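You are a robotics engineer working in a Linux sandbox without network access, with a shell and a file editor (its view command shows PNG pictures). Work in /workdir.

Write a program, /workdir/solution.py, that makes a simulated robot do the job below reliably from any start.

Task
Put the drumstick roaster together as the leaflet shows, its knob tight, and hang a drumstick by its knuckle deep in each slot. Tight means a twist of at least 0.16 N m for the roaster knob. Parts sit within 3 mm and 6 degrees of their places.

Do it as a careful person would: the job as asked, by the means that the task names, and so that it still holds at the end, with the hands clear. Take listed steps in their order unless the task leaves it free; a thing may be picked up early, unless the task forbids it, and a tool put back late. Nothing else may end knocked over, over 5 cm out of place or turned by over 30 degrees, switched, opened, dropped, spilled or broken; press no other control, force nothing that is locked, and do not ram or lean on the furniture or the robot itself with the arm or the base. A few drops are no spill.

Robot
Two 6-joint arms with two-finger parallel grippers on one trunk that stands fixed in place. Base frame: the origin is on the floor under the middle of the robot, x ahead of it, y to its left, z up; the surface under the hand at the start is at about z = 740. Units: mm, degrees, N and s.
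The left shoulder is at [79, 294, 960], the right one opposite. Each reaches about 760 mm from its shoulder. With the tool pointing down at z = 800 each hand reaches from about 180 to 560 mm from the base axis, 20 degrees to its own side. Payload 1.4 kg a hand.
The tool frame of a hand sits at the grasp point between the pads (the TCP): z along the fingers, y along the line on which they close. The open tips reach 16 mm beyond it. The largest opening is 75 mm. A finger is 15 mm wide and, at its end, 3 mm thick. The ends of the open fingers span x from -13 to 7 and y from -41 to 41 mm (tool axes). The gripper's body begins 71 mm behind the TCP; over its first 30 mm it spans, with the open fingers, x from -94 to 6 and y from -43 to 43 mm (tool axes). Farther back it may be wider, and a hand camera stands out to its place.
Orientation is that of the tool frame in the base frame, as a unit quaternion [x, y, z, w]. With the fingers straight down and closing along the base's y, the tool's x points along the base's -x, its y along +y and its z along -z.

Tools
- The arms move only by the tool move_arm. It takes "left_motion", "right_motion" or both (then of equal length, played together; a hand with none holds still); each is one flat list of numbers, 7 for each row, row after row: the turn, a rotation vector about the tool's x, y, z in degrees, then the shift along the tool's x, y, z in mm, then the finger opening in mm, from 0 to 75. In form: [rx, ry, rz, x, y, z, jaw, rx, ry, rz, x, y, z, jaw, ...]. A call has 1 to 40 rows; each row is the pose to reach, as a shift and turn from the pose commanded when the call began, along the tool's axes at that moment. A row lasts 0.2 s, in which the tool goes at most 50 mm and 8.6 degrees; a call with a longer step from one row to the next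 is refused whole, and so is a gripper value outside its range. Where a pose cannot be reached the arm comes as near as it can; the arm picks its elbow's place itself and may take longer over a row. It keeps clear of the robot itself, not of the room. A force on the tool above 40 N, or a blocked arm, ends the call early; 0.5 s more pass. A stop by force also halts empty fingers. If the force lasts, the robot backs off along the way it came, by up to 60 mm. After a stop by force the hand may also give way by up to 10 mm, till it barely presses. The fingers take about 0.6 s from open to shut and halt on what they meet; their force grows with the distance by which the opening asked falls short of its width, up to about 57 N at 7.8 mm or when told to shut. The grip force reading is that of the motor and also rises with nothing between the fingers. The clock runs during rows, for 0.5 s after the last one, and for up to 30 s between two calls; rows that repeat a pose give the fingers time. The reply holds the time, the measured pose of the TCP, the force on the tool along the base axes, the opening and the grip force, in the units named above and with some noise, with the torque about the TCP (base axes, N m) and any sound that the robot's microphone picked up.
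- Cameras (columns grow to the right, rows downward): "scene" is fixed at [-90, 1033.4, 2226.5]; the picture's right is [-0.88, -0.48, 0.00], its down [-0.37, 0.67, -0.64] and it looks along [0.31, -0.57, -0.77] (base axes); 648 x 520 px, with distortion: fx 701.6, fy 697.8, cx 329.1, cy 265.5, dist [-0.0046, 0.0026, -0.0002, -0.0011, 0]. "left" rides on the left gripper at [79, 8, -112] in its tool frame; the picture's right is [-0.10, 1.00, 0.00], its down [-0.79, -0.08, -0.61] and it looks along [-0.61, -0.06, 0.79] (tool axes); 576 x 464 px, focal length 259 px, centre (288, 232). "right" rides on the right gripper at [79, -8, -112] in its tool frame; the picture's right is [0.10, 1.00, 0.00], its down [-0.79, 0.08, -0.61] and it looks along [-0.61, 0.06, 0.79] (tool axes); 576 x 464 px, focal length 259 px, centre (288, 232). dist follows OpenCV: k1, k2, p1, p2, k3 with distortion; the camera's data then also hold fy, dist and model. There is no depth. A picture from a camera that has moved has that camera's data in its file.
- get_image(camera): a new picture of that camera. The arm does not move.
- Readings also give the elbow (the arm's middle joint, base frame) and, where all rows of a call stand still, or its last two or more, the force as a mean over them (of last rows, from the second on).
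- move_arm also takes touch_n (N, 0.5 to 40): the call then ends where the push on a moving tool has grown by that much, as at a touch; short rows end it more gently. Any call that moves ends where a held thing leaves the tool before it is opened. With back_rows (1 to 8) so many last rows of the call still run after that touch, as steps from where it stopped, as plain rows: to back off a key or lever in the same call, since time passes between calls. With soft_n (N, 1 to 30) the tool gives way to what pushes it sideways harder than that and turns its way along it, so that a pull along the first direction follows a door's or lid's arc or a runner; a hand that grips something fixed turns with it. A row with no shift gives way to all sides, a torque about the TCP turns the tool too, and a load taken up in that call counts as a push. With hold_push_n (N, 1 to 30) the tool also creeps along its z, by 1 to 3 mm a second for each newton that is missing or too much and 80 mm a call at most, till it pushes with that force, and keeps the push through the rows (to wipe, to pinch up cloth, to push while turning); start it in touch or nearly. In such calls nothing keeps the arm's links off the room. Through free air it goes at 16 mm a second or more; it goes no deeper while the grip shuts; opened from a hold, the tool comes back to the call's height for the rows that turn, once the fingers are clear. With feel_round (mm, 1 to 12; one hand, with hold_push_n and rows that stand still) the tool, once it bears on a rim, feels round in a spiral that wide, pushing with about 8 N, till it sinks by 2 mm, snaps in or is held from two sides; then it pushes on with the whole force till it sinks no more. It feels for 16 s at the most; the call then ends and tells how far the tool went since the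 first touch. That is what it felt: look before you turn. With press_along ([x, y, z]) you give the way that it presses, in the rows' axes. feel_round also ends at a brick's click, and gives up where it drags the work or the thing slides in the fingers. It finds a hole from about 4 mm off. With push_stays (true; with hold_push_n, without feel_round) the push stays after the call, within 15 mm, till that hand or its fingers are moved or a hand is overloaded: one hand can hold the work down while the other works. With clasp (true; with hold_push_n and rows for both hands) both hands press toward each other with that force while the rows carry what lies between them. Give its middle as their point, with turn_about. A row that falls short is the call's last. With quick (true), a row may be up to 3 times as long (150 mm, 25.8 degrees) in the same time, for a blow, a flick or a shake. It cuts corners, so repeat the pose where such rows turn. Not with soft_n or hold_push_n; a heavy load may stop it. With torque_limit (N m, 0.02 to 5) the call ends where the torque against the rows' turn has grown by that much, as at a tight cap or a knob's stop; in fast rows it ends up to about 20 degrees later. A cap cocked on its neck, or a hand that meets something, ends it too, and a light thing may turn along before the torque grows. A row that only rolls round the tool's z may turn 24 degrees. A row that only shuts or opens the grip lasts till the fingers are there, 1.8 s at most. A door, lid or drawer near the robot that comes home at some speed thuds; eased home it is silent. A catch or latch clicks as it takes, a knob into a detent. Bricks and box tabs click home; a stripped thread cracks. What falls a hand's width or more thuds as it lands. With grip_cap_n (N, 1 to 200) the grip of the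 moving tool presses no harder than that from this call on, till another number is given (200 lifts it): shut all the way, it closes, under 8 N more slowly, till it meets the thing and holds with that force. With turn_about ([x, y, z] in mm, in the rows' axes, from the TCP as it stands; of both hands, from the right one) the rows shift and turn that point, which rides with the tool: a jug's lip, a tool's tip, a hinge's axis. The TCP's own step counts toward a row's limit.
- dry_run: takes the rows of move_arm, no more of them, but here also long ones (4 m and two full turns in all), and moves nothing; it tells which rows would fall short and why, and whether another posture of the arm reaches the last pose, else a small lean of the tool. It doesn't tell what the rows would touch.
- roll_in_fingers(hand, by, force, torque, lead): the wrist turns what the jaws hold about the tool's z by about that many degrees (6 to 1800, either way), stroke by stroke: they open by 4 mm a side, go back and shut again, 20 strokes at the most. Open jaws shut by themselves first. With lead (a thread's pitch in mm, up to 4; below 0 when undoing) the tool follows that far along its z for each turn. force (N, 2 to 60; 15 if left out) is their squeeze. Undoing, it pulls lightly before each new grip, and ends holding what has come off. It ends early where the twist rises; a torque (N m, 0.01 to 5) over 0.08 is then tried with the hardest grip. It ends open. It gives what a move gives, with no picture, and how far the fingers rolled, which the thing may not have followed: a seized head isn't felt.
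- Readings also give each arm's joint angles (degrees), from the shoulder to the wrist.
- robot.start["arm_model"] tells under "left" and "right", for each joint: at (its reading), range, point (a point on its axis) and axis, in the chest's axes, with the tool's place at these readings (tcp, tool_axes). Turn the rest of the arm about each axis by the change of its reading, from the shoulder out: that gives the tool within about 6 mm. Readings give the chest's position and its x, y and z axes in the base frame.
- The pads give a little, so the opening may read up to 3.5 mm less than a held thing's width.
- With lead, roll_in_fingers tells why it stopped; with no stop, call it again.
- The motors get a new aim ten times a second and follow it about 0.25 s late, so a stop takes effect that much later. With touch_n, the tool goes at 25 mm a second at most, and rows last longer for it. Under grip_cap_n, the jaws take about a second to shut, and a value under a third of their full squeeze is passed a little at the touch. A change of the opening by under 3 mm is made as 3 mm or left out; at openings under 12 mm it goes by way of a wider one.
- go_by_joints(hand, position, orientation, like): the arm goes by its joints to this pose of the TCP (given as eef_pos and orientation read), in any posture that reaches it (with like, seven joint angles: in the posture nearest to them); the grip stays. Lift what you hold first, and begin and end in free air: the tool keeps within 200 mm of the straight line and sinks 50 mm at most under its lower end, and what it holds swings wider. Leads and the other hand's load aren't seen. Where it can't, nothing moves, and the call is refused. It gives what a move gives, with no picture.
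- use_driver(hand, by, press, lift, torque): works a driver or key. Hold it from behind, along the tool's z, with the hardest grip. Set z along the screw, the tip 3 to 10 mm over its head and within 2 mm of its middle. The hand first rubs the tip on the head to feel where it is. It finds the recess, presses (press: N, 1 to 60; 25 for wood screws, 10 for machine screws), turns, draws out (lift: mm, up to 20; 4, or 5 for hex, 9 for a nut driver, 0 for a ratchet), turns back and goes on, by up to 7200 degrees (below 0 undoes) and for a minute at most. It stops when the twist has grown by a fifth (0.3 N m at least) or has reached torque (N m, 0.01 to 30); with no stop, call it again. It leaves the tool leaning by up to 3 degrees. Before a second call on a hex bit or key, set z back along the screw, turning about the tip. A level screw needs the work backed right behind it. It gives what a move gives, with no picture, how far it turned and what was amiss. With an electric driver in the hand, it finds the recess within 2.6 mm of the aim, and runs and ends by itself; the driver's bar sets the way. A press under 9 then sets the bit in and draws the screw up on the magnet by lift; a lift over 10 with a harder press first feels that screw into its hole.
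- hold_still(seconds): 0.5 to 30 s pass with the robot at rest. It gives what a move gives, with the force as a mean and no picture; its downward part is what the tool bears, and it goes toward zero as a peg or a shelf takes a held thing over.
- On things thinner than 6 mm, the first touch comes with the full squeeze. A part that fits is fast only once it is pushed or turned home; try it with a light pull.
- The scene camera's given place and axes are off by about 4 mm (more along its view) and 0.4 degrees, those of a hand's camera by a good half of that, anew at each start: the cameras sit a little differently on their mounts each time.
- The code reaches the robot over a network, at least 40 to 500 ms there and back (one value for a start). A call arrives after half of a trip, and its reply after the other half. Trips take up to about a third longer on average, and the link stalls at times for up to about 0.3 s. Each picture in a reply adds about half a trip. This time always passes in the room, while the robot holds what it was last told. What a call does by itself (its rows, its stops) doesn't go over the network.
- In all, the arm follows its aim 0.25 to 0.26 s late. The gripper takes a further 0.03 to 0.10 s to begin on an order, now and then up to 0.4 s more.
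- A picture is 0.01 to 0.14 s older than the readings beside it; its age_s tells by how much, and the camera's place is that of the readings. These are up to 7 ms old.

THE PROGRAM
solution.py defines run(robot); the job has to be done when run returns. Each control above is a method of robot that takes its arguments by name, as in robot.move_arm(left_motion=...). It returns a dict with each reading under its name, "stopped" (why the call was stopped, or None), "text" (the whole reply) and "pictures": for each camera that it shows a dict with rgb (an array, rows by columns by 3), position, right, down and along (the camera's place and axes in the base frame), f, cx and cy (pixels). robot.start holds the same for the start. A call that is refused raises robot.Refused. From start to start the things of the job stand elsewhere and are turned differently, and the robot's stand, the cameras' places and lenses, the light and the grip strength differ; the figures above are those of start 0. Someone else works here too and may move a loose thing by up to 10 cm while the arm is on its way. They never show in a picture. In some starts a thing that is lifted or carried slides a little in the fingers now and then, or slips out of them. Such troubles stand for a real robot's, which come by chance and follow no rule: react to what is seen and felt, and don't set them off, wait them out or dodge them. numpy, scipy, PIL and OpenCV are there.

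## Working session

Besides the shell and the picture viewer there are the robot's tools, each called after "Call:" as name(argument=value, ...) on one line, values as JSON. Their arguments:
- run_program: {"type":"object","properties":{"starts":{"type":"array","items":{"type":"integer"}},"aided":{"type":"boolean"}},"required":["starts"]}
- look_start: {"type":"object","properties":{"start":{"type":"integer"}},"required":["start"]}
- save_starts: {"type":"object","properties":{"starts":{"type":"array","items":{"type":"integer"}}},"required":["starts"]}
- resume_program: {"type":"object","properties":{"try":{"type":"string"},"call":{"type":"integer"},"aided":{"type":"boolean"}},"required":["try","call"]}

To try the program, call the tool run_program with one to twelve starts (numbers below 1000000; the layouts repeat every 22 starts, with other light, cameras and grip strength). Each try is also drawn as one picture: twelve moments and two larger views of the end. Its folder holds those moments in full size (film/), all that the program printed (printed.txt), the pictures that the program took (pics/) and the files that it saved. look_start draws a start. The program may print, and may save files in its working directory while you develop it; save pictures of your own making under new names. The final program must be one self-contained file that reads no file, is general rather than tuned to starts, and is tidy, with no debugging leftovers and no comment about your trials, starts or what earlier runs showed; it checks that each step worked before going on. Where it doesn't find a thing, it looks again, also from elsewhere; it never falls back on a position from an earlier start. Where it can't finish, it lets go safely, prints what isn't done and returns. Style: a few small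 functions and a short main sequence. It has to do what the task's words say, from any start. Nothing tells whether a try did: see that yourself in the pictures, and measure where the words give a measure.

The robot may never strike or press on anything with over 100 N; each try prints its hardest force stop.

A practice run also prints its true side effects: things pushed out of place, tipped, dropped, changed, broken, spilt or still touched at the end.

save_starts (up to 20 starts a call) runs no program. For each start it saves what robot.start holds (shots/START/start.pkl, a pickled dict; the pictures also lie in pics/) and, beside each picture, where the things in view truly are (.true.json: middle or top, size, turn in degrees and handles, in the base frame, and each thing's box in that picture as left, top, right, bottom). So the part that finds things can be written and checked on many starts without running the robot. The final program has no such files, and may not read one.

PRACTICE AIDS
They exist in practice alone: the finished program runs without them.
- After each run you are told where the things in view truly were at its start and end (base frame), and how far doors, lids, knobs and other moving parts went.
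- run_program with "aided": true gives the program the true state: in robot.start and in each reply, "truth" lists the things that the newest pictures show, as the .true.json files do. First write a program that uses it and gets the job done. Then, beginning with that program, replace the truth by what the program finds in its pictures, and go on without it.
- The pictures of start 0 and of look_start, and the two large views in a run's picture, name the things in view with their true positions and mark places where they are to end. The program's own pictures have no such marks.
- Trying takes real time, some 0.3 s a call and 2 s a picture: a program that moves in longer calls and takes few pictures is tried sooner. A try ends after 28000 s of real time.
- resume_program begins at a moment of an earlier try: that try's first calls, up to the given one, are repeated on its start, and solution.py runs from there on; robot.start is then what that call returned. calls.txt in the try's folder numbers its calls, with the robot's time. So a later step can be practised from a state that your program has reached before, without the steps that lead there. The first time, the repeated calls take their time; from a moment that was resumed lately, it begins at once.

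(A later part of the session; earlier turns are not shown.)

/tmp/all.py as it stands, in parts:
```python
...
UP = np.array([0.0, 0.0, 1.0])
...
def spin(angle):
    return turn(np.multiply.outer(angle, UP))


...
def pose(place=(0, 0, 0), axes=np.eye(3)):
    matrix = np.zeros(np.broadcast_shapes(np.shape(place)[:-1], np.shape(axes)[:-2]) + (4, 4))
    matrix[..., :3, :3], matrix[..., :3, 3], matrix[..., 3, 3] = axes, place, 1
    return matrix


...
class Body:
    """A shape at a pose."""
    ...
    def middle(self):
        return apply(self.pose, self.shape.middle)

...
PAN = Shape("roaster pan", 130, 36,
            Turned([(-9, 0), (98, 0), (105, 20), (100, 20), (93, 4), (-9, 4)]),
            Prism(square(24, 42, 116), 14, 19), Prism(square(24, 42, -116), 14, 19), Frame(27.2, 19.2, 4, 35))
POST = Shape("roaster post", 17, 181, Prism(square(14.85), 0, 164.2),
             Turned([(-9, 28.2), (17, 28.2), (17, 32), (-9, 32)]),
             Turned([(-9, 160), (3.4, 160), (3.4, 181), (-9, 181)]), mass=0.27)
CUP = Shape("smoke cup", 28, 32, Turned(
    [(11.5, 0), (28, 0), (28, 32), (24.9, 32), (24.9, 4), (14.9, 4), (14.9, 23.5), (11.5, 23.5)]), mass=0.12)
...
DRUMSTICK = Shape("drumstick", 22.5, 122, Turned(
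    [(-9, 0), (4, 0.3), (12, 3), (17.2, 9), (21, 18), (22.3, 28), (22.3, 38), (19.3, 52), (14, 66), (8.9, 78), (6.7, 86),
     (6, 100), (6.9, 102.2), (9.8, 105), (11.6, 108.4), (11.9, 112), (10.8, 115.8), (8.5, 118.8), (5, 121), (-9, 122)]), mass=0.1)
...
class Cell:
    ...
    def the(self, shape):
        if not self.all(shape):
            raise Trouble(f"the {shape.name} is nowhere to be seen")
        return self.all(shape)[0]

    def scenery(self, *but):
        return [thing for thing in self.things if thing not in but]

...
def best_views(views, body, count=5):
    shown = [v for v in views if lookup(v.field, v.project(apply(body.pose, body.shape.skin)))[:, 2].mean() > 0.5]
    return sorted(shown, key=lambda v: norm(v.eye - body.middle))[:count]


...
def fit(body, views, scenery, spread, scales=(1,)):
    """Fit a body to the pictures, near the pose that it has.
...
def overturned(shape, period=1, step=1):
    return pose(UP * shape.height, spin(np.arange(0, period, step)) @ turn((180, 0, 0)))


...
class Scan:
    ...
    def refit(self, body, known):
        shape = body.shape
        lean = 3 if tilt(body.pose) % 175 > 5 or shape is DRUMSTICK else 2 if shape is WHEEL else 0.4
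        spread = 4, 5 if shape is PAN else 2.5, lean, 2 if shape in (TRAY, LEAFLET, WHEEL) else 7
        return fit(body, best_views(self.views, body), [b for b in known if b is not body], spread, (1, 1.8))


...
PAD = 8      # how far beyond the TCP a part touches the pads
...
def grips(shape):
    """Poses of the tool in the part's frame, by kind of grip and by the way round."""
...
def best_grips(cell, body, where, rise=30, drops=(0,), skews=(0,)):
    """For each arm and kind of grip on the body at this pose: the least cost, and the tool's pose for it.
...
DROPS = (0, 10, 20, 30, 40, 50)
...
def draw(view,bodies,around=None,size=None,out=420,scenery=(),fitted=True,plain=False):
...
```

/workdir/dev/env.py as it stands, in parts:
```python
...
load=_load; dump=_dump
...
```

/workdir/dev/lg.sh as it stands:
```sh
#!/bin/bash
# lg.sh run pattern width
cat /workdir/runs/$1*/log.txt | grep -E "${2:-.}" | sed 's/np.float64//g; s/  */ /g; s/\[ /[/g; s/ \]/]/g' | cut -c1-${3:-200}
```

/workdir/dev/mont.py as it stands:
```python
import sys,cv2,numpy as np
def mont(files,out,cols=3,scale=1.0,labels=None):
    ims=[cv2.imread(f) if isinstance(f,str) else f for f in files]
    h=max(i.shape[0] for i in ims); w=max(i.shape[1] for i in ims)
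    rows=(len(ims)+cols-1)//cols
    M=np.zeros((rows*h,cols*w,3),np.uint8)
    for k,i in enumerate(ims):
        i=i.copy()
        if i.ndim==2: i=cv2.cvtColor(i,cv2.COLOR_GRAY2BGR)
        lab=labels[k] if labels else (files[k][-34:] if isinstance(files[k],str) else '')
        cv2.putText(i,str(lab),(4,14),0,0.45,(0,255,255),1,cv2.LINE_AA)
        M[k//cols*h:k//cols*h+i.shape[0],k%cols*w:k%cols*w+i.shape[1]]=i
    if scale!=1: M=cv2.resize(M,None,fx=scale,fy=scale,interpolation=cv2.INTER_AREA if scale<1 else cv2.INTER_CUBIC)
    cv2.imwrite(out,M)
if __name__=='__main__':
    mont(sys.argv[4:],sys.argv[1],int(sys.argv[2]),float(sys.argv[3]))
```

Call:
run_program(starts=[3,9,13,19], aided=true)

```text
start 3: the program ran to its end; ended at 1648 s after 740 calls; force stops 0; side effects: none; picture: runs/031_start3/film.png
truly, at the start (base frame, mm): roaster pan middle [570.0, 20.0, 758.0], turned -90.0 degrees; roaster post middle [546.0, -469.0, 753.0], turned 33.0 degrees; smoke cup middle [413.0, -71.0, 756.0], turned 108.0 degrees; smoke cup lid middle [489.0, -448.0, 750.0], turned 49.0 degrees; spacer tube middle [494.0, -199.0, 775.0], turned -164.0 degrees; slotted wheel middle [672.0, -216.0, 758.0], turned -87.0 degrees; chicken drumstick middle [405.0, 429.0, 762.0], turned 165.0 degrees; chicken drumstick middle [472.0, 438.0, 762.0], turned -12.0 degrees; chicken drumstick middle [538.0, 446.0, 762.0], turned 161.0 degrees; chicken drumstick middle [605.0, 455.0, 762.0], turned -12.0 degrees; chicken drumstick middle [423.0, 288.0, 762.0], turned 166.0 degrees; chicken drumstick middle [489.0, 297.0, 762.0], turned -18.0 degrees; chicken drumstick middle [556.0, 305.0, 762.0], turned 169.0 degrees; chicken drumstick middle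 [622.0, 314.0, 762.0], turned -16.0 degrees; roaster knob middle [412.0, -246.0, 753.0], turned -129.0 degrees; sheet pan middle [514.0, 371.0, 746.0], turned -83.0 degrees
truly, at the end (base frame, mm): roaster pan middle [431.0, -239.0, 758.0], turned -83.0 degrees; smoke cup middle [431.0, -238.0, 796.0], turned 141.0 degrees; smoke cup lid middle [432.0, -238.0, 816.0], turned 130.0 degrees; spacer tube middle [430.0, -239.0, 862.0], turned -102.0 degrees; slotted wheel middle [431.0, -239.0, 906.0], turned -83.0 degrees; chicken drumstick middle [437.0, -305.0, 855.0], turned -163.0 degrees; chicken drumstick middle [484.0, -281.0, 855.0], turned -142.0 degrees; chicken drumstick middle [472.0, -187.0, 855.0], turned -122.0 degrees; chicken drumstick middle [364.0, -246.0, 855.0], turned -100.0 degrees; chicken drumstick middle [378.0, -199.0, 855.0], turned -122.0 degrees; chicken drumstick middle [497.0, -230.0, 855.0], turned -140.0 degrees; chicken drumstick middle [423.0, -173.0, 855.0], turned -122.0 degrees; chicken drumstick middle [388.0, -291.0, 855.0], turned -121.0 degrees; roaster knob middle [431.0, -239.0, 929.0], turned -135.0 degrees; sheet pan middle [514.0, 371.0, 746.0], turned -83.0 degrees
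The roaster is put together, and a drumstick hangs in each slot.

start 9: the program ran to its end; ended at 728 s after 322 calls; force stops 0; side effects: none; picture: runs/031_start9/film.png
truly, at the start (base frame, mm): roaster pan middle [498.0, -186.0, 758.0], turned -95.0 degrees; roaster post middle [542.0, -738.0, 754.0], turned -163.0 degrees; smoke cup middle [318.0, -123.0, 756.0], turned 52.0 degrees; smoke cup lid middle [303.0, -460.0, 750.0], turned -33.0 degrees; spacer tube middle [319.0, -576.0, 775.0], turned -88.0 degrees; slotted wheel middle [500.0, -430.0, 761.0], turned -90.0 degrees; chicken drumstick middle [376.0, 247.0, 762.0], turned 146.0 degrees; chicken drumstick middle [441.0, 233.0, 762.0], turned -31.0 degrees; chicken drumstick middle [507.0, 219.0, 762.0], turned 142.0 degrees; chicken drumstick middle [572.0, 205.0, 762.0], turned -31.0 degrees; chicken drumstick middle [346.0, 108.0, 762.0], turned 147.0 degrees; chicken drumstick middle [412.0, 94.0, 762.0], turned -37.0 degrees; chicken drumstick middle [477.0, 80.0, 762.0], turned 150.0 degrees; chicken drumstick middle [543.0, 66.0, 762.0], turned -35.0 degrees; roaster knob middle [281.0, -262.0, 753.0], turned 10.0 degrees; post holder middle [512.0, -587.0, 759.0], turned -73.0 degrees
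truly, at the end (base frame, mm): roaster pan middle [498.0, -186.0, 758.0], turned -95.0 degrees; roaster post middle [498.0, -185.0, 839.0], turned -95.0 degrees; smoke cup middle [318.0, -123.0, 756.0], turned 52.0 degrees; smoke cup lid middle [303.0, -460.0, 750.0], turned -33.0 degrees; spacer tube middle [319.0, -576.0, 775.0], turned -88.0 degrees; slotted wheel middle [500.0, -430.0, 761.0], turned -90.0 degrees; chicken drumstick middle [376.0, 247.0, 762.0], turned 146.0 degrees; chicken drumstick middle [441.0, 233.0, 762.0], turned -31.0 degrees; chicken drumstick middle [507.0, 219.0, 762.0], turned 142.0 degrees; chicken drumstick middle [572.0, 205.0, 762.0], turned -31.0 degrees; chicken drumstick middle [346.0, 108.0, 762.0], turned 147.0 degrees; chicken drumstick middle [412.0, 94.0, 762.0], turned -37.0 degrees; chicken drumstick middle [477.0, 80.0, 762.0], turned 150.0 degrees; chicken drumstick middle [543.0, 66.0, 762.0], turned -35.0 degrees; roaster knob middle [281.0, -262.0, 753.0], turned 10.0 degrees; post holder middle [512.0, -587.0, 759.0], turned -73.0 degrees
Starting over: the roaster post had to be put down, to be gripped anew
Starting over: no grip will do for the smoke cup
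Starting over: no grip will do for the smoke cup
Starting over: no grip will do for the smoke cup
Starting over: no grip will do for the smoke cup
Starting over: no grip will do for the smoke cup
Starting over: no grip will do for the smoke cup
Not done: fit the smoke cup, fit the smoke cup lid, fit the spacer tube, fit the slotted wheel, fit the roaster knob, tighten the knob, hang a drumstick, hang a drumstick, hang a drumstick, hang a drumstick, hang a drumstick, hang a drumstick, hang a drumstick, hang a drumstick

start 13: the program ran to its end; ended at 1033 s after 446 calls; force stops 0; side effects: none; picture: runs/031_start13/film.png
truly, at the start (base frame, mm): roaster pan middle [546.0, -181.0, 758.0], turned 95.0 degrees; roaster post middle [465.0, -395.0, 830.0], turned -106.0 degrees; smoke cup middle [388.0, -429.0, 756.0], turned 2.0 degrees; smoke cup lid middle [427.0, -539.0, 750.0], turned 2.0 degrees; spacer tube middle [416.0, -628.0, 775.0], turned -100.0 degrees; slotted wheel middle [606.0, -425.0, 761.0], turned -87.0 degrees; chicken drumstick middle [451.0, 260.0, 762.0], turned 144.0 degrees; chicken drumstick middle [516.0, 244.0, 762.0], turned -33.0 degrees; chicken drumstick middle [581.0, 228.0, 762.0], turned 140.0 degrees; chicken drumstick middle [646.0, 211.0, 762.0], turned -33.0 degrees; chicken drumstick middle [416.0, 122.0, 762.0], turned 145.0 degrees; chicken drumstick middle [481.0, 106.0, 762.0], turned -39.0 degrees; chicken drumstick middle [546.0, 90.0, 762.0], turned 148.0 degrees; chicken drumstick middle [611.0, 74.0, 762.0], turned -37.0 degrees; roaster knob middle [512.0, -649.0, 753.0], turned 142.0 degrees; post holder middle [620.0, -570.0, 759.0], turned -90.0 degrees
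truly, at the end (base frame, mm): roaster pan middle [546.0, -181.0, 758.0], turned 95.0 degrees; roaster post middle [545.0, -182.0, 838.0], turned -85.0 degrees; smoke cup middle [544.0, -182.0, 788.0], turned 70.0 degrees; smoke cup lid middle [427.0, -539.0, 750.0], turned 2.0 degrees; spacer tube middle [416.0, -628.0, 775.0], turned -100.0 degrees; slotted wheel middle [606.0, -425.0, 761.0], turned -87.0 degrees; chicken drumstick middle [451.0, 260.0, 762.0], turned 144.0 degrees; chicken drumstick middle [516.0, 244.0, 762.0], turned -33.0 degrees; chicken drumstick middle [581.0, 228.0, 762.0], turned 140.0 degrees; chicken drumstick middle [646.0, 211.0, 762.0], turned -33.0 degrees; chicken drumstick middle [416.0, 122.0, 762.0], turned 145.0 degrees; chicken drumstick middle [481.0, 106.0, 762.0], turned -39.0 degrees; chicken drumstick middle [546.0, 90.0, 762.0], turned 148.0 degrees; chicken drumstick middle [611.0, 74.0, 762.0], turned -37.0 degrees; roaster knob middle [512.0, -649.0, 753.0], turned 142.0 degrees; post holder middle [620.0, -570.0, 759.0], turned -90.0 degrees
Starting over: the right arm was stopped: stopped in row 7 (right hand): the held thing left the tool; the commanded pose is now the measured one
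Starting over: the smoke cup isn't home
Starting over: the smoke cup isn't home
Starting over: the smoke cup isn't home
Starting over: the smoke cup isn't home
Starting over: the smoke cup isn't home
Not done: fit the smoke cup, fit the smoke cup lid, fit the spacer tube, fit the slotted wheel, fit the roaster knob, tighten the knob, hang a drumstick, hang a drumstick, hang a drumstick, hang a drumstick, hang a drumstick, hang a drumstick, hang a drumstick, hang a drumstick

start 19: the program ran to its end; ended at 1591 s after 731 calls; force stops 0; side effects: none; picture: runs/031_start19/film.png
truly, at the start (base frame, mm): roaster pan middle [453.0, -179.0, 758.0], turned -97.0 degrees; roaster post middle [472.0, -606.0, 838.0], turned -94.0 degrees; smoke cup middle [350.0, -414.0, 756.0], turned -95.0 degrees; smoke cup lid middle [319.0, -510.0, 750.0], turned -172.0 degrees; spacer tube middle [289.0, -227.0, 775.0], turned -86.0 degrees; slotted wheel middle [500.0, -430.0, 761.0], turned -90.0 degrees; chicken drumstick middle [413.0, 216.0, 762.0], turned 159.0 degrees; chicken drumstick middle [480.0, 217.0, 762.0], turned -18.0 degrees; chicken drumstick middle [547.0, 217.0, 762.0], turned 155.0 degrees; chicken drumstick middle [614.0, 218.0, 762.0], turned -19.0 degrees; chicken drumstick middle [414.0, 74.0, 762.0], turned 160.0 degrees; chicken drumstick middle [481.0, 75.0, 762.0], turned -25.0 degrees; chicken drumstick middle [548.0, 75.0, 762.0], turned 163.0 degrees; chicken drumstick middle [615.0, 76.0, 762.0], turned -23.0 degrees; roaster knob middle [295.0, -619.0, 753.0], turned -23.0 degrees; chicken skewer middle [430.0, 794.0, 759.0], turned -91.0 degrees
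truly, at the end (base frame, mm): roaster pan middle [418.0, -192.0, 758.0], turned -97.0 degrees; smoke cup middle [419.0, -192.0, 796.0], turned 139.0 degrees; smoke cup lid middle [418.0, -194.0, 816.0], turned -124.0 degrees; spacer tube middle [418.0, -191.0, 862.0], turned -104.0 degrees; slotted wheel middle [418.0, -193.0, 906.0], turned -101.0 degrees; chicken drumstick middle [381.0, -137.0, 855.0], turned -71.0 degrees; chicken drumstick middle [474.0, -154.0, 855.0], turned -105.0 degrees; chicken drumstick middle [455.0, -248.0, 855.0], turned -69.0 degrees; chicken drumstick middle [353.0, -181.0, 855.0], turned -129.0 degrees; chicken drumstick middle [406.0, -258.0, 855.0], turned -82.0 degrees; chicken drumstick middle [484.0, -204.0, 855.0], turned -138.0 degrees; chicken drumstick middle [432.0, -127.0, 855.0], turned -91.0 degrees; chicken drumstick middle [364.0, -232.0, 855.0], turned -79.0 degrees; roaster knob middle [418.0, -192.0, 929.0], turned 28.0 degrees; post holder middle [434.0, -623.0, 759.0], turned -66.0 degrees; wheel rest middle [500.0, -430.0, 746.0], turned -90.0 degrees
The roaster is put together, and a drumstick hangs in each slot.
```

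```bash
cd /workdir/dev; ./lg.sh 031_start13 'PLAN|TROUBLE|NOW|on post|SEAT|let go r|hold|locate|true: e cup' 210 | sed -n 6,32p; echo; ./lg.sh 031_start9 'PLAN|TROUBLE|NOW|SEAT|hold|locate|put down|gripped|entered|true:  *post' 200 | head -30
```

```text
[54 135s 61c] hold roaster post [0.68] [0.78 0.21 -0.56 0.08 -0.52 0.5] 15.5
[70 162s 63c] SEAT [0.02 1.02 -1.11 0.27 -0.01 0.24]
[70 162s 64c] PLAN smoke cup right 3.79 tool z [0.35 -0.61 -0.71] at [387.82 -433.53 755.73] None
[73 170s 64c] locate smoke cup 0.62 [1.51 0.7 0.1 -0.23 0.24 -0.]
[73 170s 64c] true: e cup [388.0, -429.0, 756.0] err [1.4 -3.76 -0.16] tilt 0/0.4 yaw 2/0
[75 175s 65c] locate smoke cup 0.6 [-0.6 -0.97 0.95 0.32 0.28 -0.]
[75 175s 65c] true: e cup [388.0, -429.0, 756.0] err [0.88 -4.82 0.78] tilt 0/0.5 yaw 2/0
[84 192s 65c] hold smoke cup [0.62] [0.58 -0.89 0.11 1.36 0.73 -0.01] 55.1
[85 195s 65c] TROUBLE the right arm was stopped: stopped in row 7 (right hand): the held thing left the tool; the commanded pose is now the measured one [('fit_part', 1584), ('go', 1003), ('follow', 857), ('pla
[87 198s 65c] let go right 0.0 0 smoke cup
[126 276s 68c] locate roaster post 0.7 [-1.43 -0.29 0.84 -0.31 0.06 -0.11]
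[126 276s 120c] on post smoke cup 0.28 [5.45 -3.27 177.28] [(0.42742596384047804)]
[126 276s 120c] NOW pan 0.65 heel 0.73 tick 0.76 tick 0.74 tick 0.71 tick 0.69 tick 0.70 tick 0.69 tick 0.70 tick 0.61 tray 0.64 flet 0.79 lder 0.76 knob 0.72 tube 0.73 lid 0.72 rest 0.00 cup 0.43 2
[126 276s 120c] PLAN smoke cup right 2.98 tool z [0.6 -0.17 -0.78] at [470.73 -377.5 767.96] None
[129 310s 121c] locate smoke cup 0.43 [1.44 -0.06 -0.33 0.1 0.33 -0.26]
[129 310s 121c] true: e cup [470.0, -372.0, 768.0] err [2.2 -5.49 -0.27] tilt 90/90.7 yaw 75/167
[131 313s 121c] locate smoke cup 0.45 [0.07 -0.49 0.01 0.02 0.08 0.02]
[131 313s 121c] true: e cup [470.0, -372.0, 768.0] err [2.27 -5.98 -0.24] tilt 90/90.6 yaw 75/167
[139 328s 122c] hold smoke cup [0.52, 0.48, 0.29, 0.16, 0.11, 0.03, 0.02, 0.0] [0.4 -0.01 0.26 0.04 0.14 -0.09] 54.4
[142 340s 123c] hold smoke cup [0.51, 0.47, 0.42, 0.3, 0.2, 0.19, 0.17, 0.17] [-0.06 0.26 0.1 0.7 0.01 -0.] 54.4
[144 340s 124c] true: e cup [503.0, -194.0, 971.0] err [5.41 -6.48 -0.82] tilt 179/0.2 yaw 30/-101 | post [545.0, -181.0, 838.0] err [3.02 -6.65 -0.5] tilt 0/0.7 yaw -86/94
[148 347s 124c] true: e cup [542.0, -181.0, 956.0] err [5.23 -7.1 -0.73] tilt 179/1.1 yaw 30/-101 | post [545.0, -181.0, 838.0] err [3.37 -6.82 -0.51] tilt 0/0.8 yaw -86/94
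[159 374s 125c] true: e cup [545.0, -182.0, 788.0] err [2.73 -6.53 -0.58] tilt 180/0.4 yaw 31/-101 | post [545.0, -181.0, 838.0] err [2.96 -7.15 -0.48] tilt 0/0.6 yaw -85/95
[159 374s 125c] SEAT [0.22 -0.1 -7.6 0.42 -0.16 -0.82]
[159 374s 125c] TROUBLE the smoke cup isn't home [('fit_part', 1601)]
[161 378s 125c] let go right 71.4 71.4 None
[197 455s 128c] locate roaster post 0.63 [-0.67 -1. 0.62 0.01 0.2 -3.46]

[38 66s 121c] PLAN roaster post right 23.41 tool z [0.38 -0.55 -0.74] at [567.57 -722.31 751.1] [[0.69 -0.72 -0.04]
[41 101s 121c] locate roaster post 0.73 [-0.49 -0.59 -0.43 1.8 -6.6 -0.22]
[41 101s 121c] true: post [542.0, -738.0, 754.0] err [25.24 15.13 -2.98] tilt 93/92.6 yaw -163/-161
[43 103s 121c] locate roaster post 0.73 [-0.12 0.12 -0.22 0.66 -1.82 -0.27]
[43 103s 121c] true: post [542.0, -738.0, 754.0] err [24.85 15.18 -3.35] tilt 93/92.7 yaw -163/-161
[49 114s 121c] gripped 19.7 49.5 [1.45 0.57 0.13 -0.09 -0.27 0.08]
[51 116s 121c] hold roaster post [0.59] [-0.86 -0.83 6.04 3.88 1.85 0.21] 19.7
[53 122s 122c] hold roaster post [0.66] [-0.34 0.29 0.8 -1.28 2.56 0.62] 19.7
[54 126s 122c] put down [1.93 2.47 2.16 0.14 -0.07 0.1]
[57 130s 122c] TROUBLE the roaster post had to be put down, to be gripped anew [('fit_part', 1577), ('fetch', 1492)]
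[95 196s 131c] NOW pan 0.60 heel 0.73 tick 0.76 tick 0.74 tick 0.74 tick 0.69 tick 0.69 tick 0.70 tick 0.70 tick 0.67 tray 0.62 flet 0.69 lder 0.72 knob 0.53 tube 0.75 cup 0.64 lid 0.75 post 0.67 rest
[95 196s 132c] PLAN roaster post right 7.85 tool z [-0.33 0.12 -0.94] at [362.75 -223.59 755.12] None
[98 210s 132c] locate roaster post 0.69 [0.47 1.66 -0.65 -0.55 0.63 0.17]
[98 210s 132c] true: post [352.0, -235.0, 754.0] err [11.36 13.2 0.4] tilt 93/93.2 yaw -134/-131
[100 214s 132c] locate roaster post 0.71 [-0.97 -1.56 -0.63 0.17 -0.24 -0.13]
[100 214s 132c] true: post [352.0, -235.0, 754.0] err [10.26 11.51 -0.16] tilt 93/93.1 yaw -134/-131
[106 225s 132c] gripped 19.9 49.8 [-0.22 0.58 0.88 0.2 -0. 0.1]
[108 227s 133c] hold roaster post [0.64] [-0.02 -0.21 -1.31 -0.1 -0.35 0.16] 19.9
[111 240s 133c] hold roaster post [0.71] [2.02 2.1 0.1 0.66 -0.6 1.18] 19.9
[113 240s 134c] true: post [467.0, -192.0, 895.0] err [10. 14.08 -0.08] tilt 0/0.6 yaw -92/-91 | r pan [498.0, -186.0, 758.0] err [7.67 16.87 1.54] tilt 0/0.6 yaw -95/-3
[118 248s 134c] true: post [498.0, -185.0, 885.0] err [9.49 16.25 -0.65] tilt 0/0.5 yaw -94/-93 | r pan [498.0, -186.0, 758.0] err [7.73 17.03 1.61] tilt 0/0.6 yaw -95/-3
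[122 260s 134c] entered [1.25 0.09 0.98 -0.06 -0.35 -0.01]
[128 267s 135c] true: post [498.0, -185.0, 839.0] err [9.31 16.13 -0.4] tilt 0/1.0 yaw -95/-91 | r pan [498.0, -186.0, 758.0] err [7.85 17.01 1.8] tilt 0/0.5 yaw -95/-2
[128 267s 135c] SEAT [0.12 0.66 -1.19 0.16 0.4 1.52]
[128 267s 144c] TROUBLE no grip will do for the smoke cup [('fit_part', 1577), ('fetch', 1484), ('plan', 1380)]
[166 350s 148c] locate roaster post 0.7 [-0.18 -0.48 -0.13 -0.16 -0.19 -0.49]
[166 350s 148c] true: post [498.0, -185.0, 839.0] err [10.79 15.55 -1.63] tilt 0/0.7 yaw -95/-92
[166 350s 160c] NOW pan 0.58 heel 0.72 tick 0.76 tick 0.74 tick 0.71 tick 0.70 tick 0.71 tick 0.71 tick 0.68 tick 0.68 tray 0.65 flet 0.70 lder 0.72 knob 0.57 tube 0.71 cup 0.59 lid 0.76 rest 0.00 2
[166 350s 172c] TROUBLE no grip will do for the smoke cup [('fit_part', 1577), ('fetch', 1484), ('plan', 1380)]
[204 439s 175c] locate roaster post 0.7 [-0.34 0.19 0.29 0.06 -0.01 1.81]
```

```bash
cd /workdir/dev; cat > t39.py <<'E'
from env import *
cell=load('/workdir/runs/031_start13/cp_126.pkl')[0]; cup=cell.the(CUP); sc=cell.scan
fl=Body(CUP,cup.pose@overturned(CUP)[0]); sc.refit(fl,cell.scenery(cup)); print(fl.support, sc.refit(cup,cell.things).support)
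vs=best_views(sc.views,cup)[:3]
T=[draw(v,[fl],None,45,300,cell.scenery(cup),fitted=False) for v in vs]
for f in ('0131_locate','0139_hold'):
    views,(b,),s=load(f'/workdir/runs/031_start13/snap/{f}.pkl'); g=fit(Body(CUP,b.pose@overturned(CUP)[0]),views,s,(2,2,2,1)); print(f,b.support,g.support)
    T+=[draw(views[-1],[g],None,45,300,s)]
T.append(draw(views[-1],[b],None,45,300,s))
cell=load('/workdir/runs/031_start9/cp_38.pkl')[0]; pan=cell.the(PAN); sc=cell.scan
g=sc.refit(Body(PAN,pan.pose@pose(axes=spin(90))),cell.scenery(pan)); print(pan.support,g.support)
U=[draw(v,[pan],None,140,450,cell.things,fitted=False) for v in best_views(sc.views,pan)[:4]]
cv2.imwrite('/workdir/viz/m1.png',np.vstack([np.hstack(T),np.hstack(U)]))
cell=load('/workdir/runs/031_start9/cp_128.pkl')[0]; cup=cell.the(CUP); base=cell.the(POST)
print([(b.shape.name[-4:],b.middle.round()) for b in cell.things if b.shape is not DRUMSTICK])
there=best_grips(cell,cup,base.pose@pose(32*UP),169,DROPS)[0]; here=best_grips(cell,cup,cup.pose)[0]
g=grips(CUP)[:,0]; pit=np.degrees(np.arctan2(g[:,0,2]+0,-g[:,2,2])).round(); h=(g[:,:3,3]+PAD*g[:,:3,2])[:,2].round()
for k in range(len(g)):
    if min(here[:,k].min(),there[:,k].min())<99: print(pit[k],h[k],here[:,k].round(1),there[:,k].round(1),end=' | ')
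E
python t39.py
```

```text
0.48741909252912174 0.4285629157139879
0131_locate 0.44841019724350795 0.53398833408811
0139_hold 0.5181276635999525 0.6659739154907195
0.5998642300018338 0.6628326717536472
[(' pan', array([ 506., -169.,  760.])), ('heel', array([ 514., -415.,  763.])), ('tray', array([466., 176., 740.])), ('flet', array([785., -30., 872.])), ('lder', array([ 533., -571.,  758.])), ('knob', array([ 317., -109.,  773.])), ('tube', array([ 341., -566.,  774.])), (' cup', array([ 736., -115.,  784.])), (' lid', array([ 320., -451.,  750.])), ('post', array([ 507., -169.,  839.])), ('rest', array([ 514., -414.,  746.]))]
-75.0 16.0 [inf inf] [inf 4.7] | -67.0 16.0 [inf inf] [inf 3.6] | -60.0 16.0 [inf inf] [inf 2.8] | -52.0 16.0 [inf inf] [inf 2.3] | -45.0 16.0 [inf inf] [inf 2.6] | -37.0 16.0 [inf inf] [inf 2.7] | -30.0 16.0 [inf inf] [inf 2.8] | -22.0 16.0 [inf inf] [inf 3.1] | -15.0 16.0 [inf inf] [inf 3.9] | 38.0 16.0 [inf inf] [inf  3.] | 45.0 16.0 [inf inf] [inf 2.5] | 53.0 16.0 [inf inf] [2.7 2.3] | 60.0 16.0 [inf inf] [1.6 1.6] | 68.0 16.0 [inf inf] [1.6 1.7] | 75.0 16.0 [inf inf] [2.4 2.6] | 83.0 16.0 [inf inf] [3.9 4.5] | -75.0 21.0 [inf inf] [inf 4.4] | -67.0 21.0 [inf inf] [inf 3.4] | -60.0 21.0 [inf inf] [inf 2.7] | -52.0 21.0 [inf inf] [inf 2.2] | -45.0 21.0 [inf inf] [inf 2.6] | -37.0 21.0 [inf inf] [inf 2.6] | -30.0 21.0 [inf inf] [inf 2.6] | -22.0 21.0 [inf inf] [inf 2.9] | -15.0 21.0 [inf inf] [inf 4.2] | 23.0 21.0 [inf inf] [inf 3.7] | 30.0 21.0 [inf inf] [inf 2.9] | 38.0 21.0 [inf inf] [inf 2.7] | 45.0 21.0 [inf inf] [inf 2.4] | 53.0 21.0 [inf inf] [2.6 2.3] | 60.0 21.0 [inf inf] [1.5 1.6] | 68.0 21.0 [inf inf] [1.5 1.7] | 75.0 21.0 [inf inf] [2.2 2.4] | 83.0 21.0 [inf inf] [3.6 4. ] | 
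```

View /workdir/viz/m1.png

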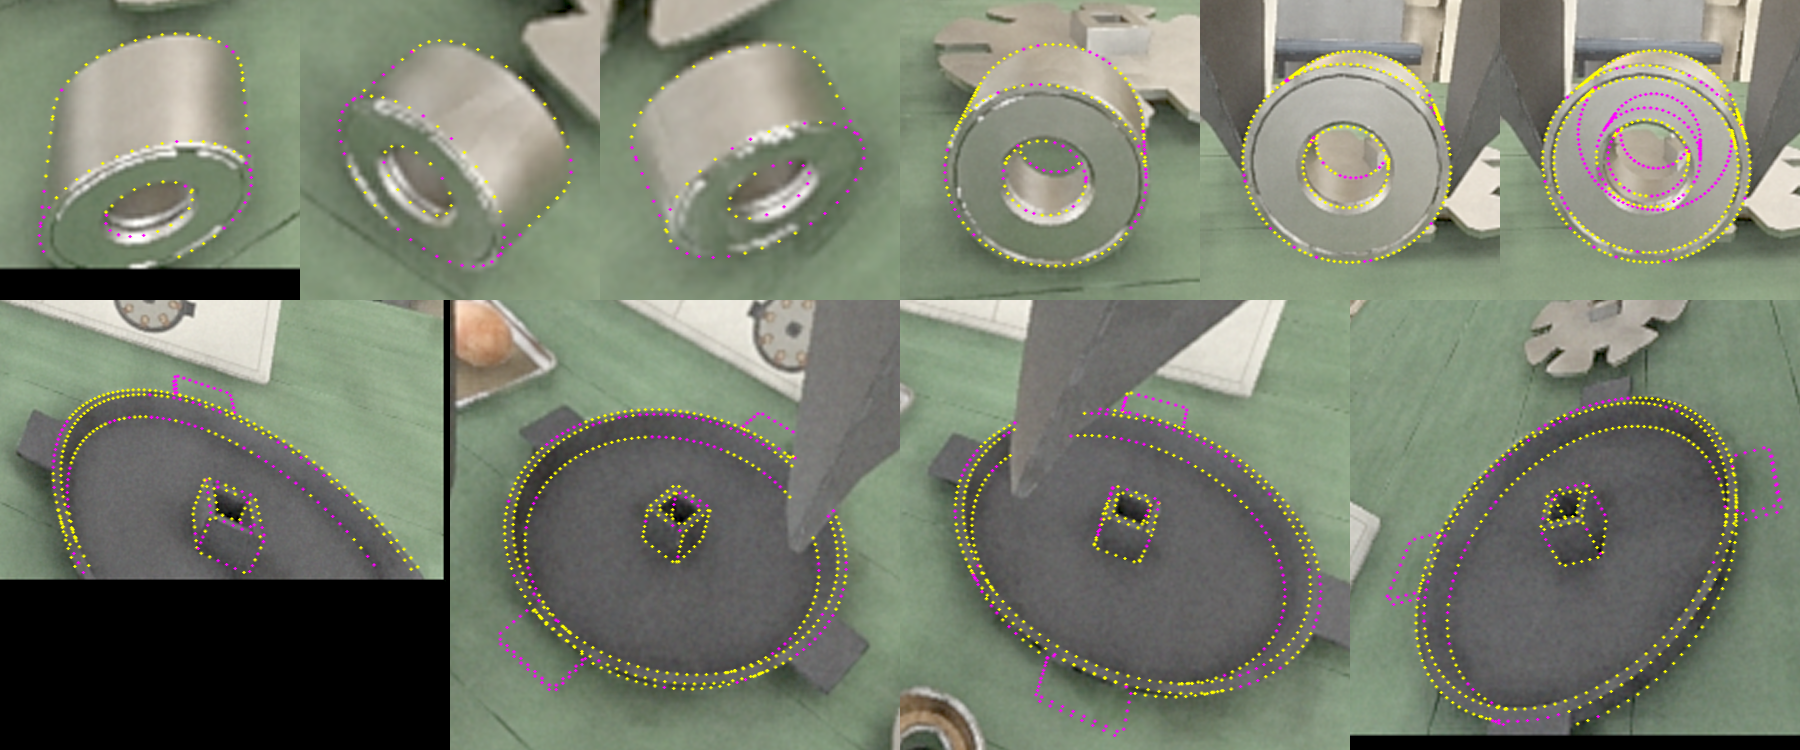

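```bash
cd /workdir; ls; wc -l src/*.py; ls dev; ls runs | tail -20
```

```text
__pycache__
dev
pics
runs
shots
solution.py
src
start0
viz
   109 src/a_base.py
   171 src/b_shapes.py
    67 src/c_parts.py
    99 src/d_kin.py
   195 src/e_view.py
   122 src/f_fit.py
   138 src/g_arm.py
   114 src/h_cell.py
   248 src/i_find.py
   122 src/j_grip.py
   145 src/k_handle.py
    91 src/l_build.py
   140 src/m_knob.py
   190 src/n_hang.py
    93 src/o_main.py
  2044 total
__pycache__
ba.py
ba2.py
build.sh
dims.py
dry.py
ed.py
env.py
fitkin.py
kin.py
lg.sh
lib.py
ml.py
mont.py
old.py
res.py
sn.py
t1.py
t10.py
t11.py
t12.py
t13.py
t14.py
t15.py
t16.py
t17.py
t18.py
t19.py
t2.py
t20.py
t21.py
t22.py
t23.py
t24.py
t25.py
t26.py
t27.py
t28.py
t29.py
t3.py
t30.py
t31.py
t32.py
t33.py
t34.py
t35.py
t36.py
t37.py
t38.py
t39.py
t4.py
t5.py
t6.py
t7.py
t8.py
t9.py
tab.py
tail.py
x1.py
x2.py
020_start7
021_start1
021_start4
021_start7
022_start1
023_start1
024_start4
025_start4
026_start4
027_start4
028_start4
029_start4
030_start13
030_start3
030_start4
030_start9
031_start13
031_start19
031_start3
031_start9
```

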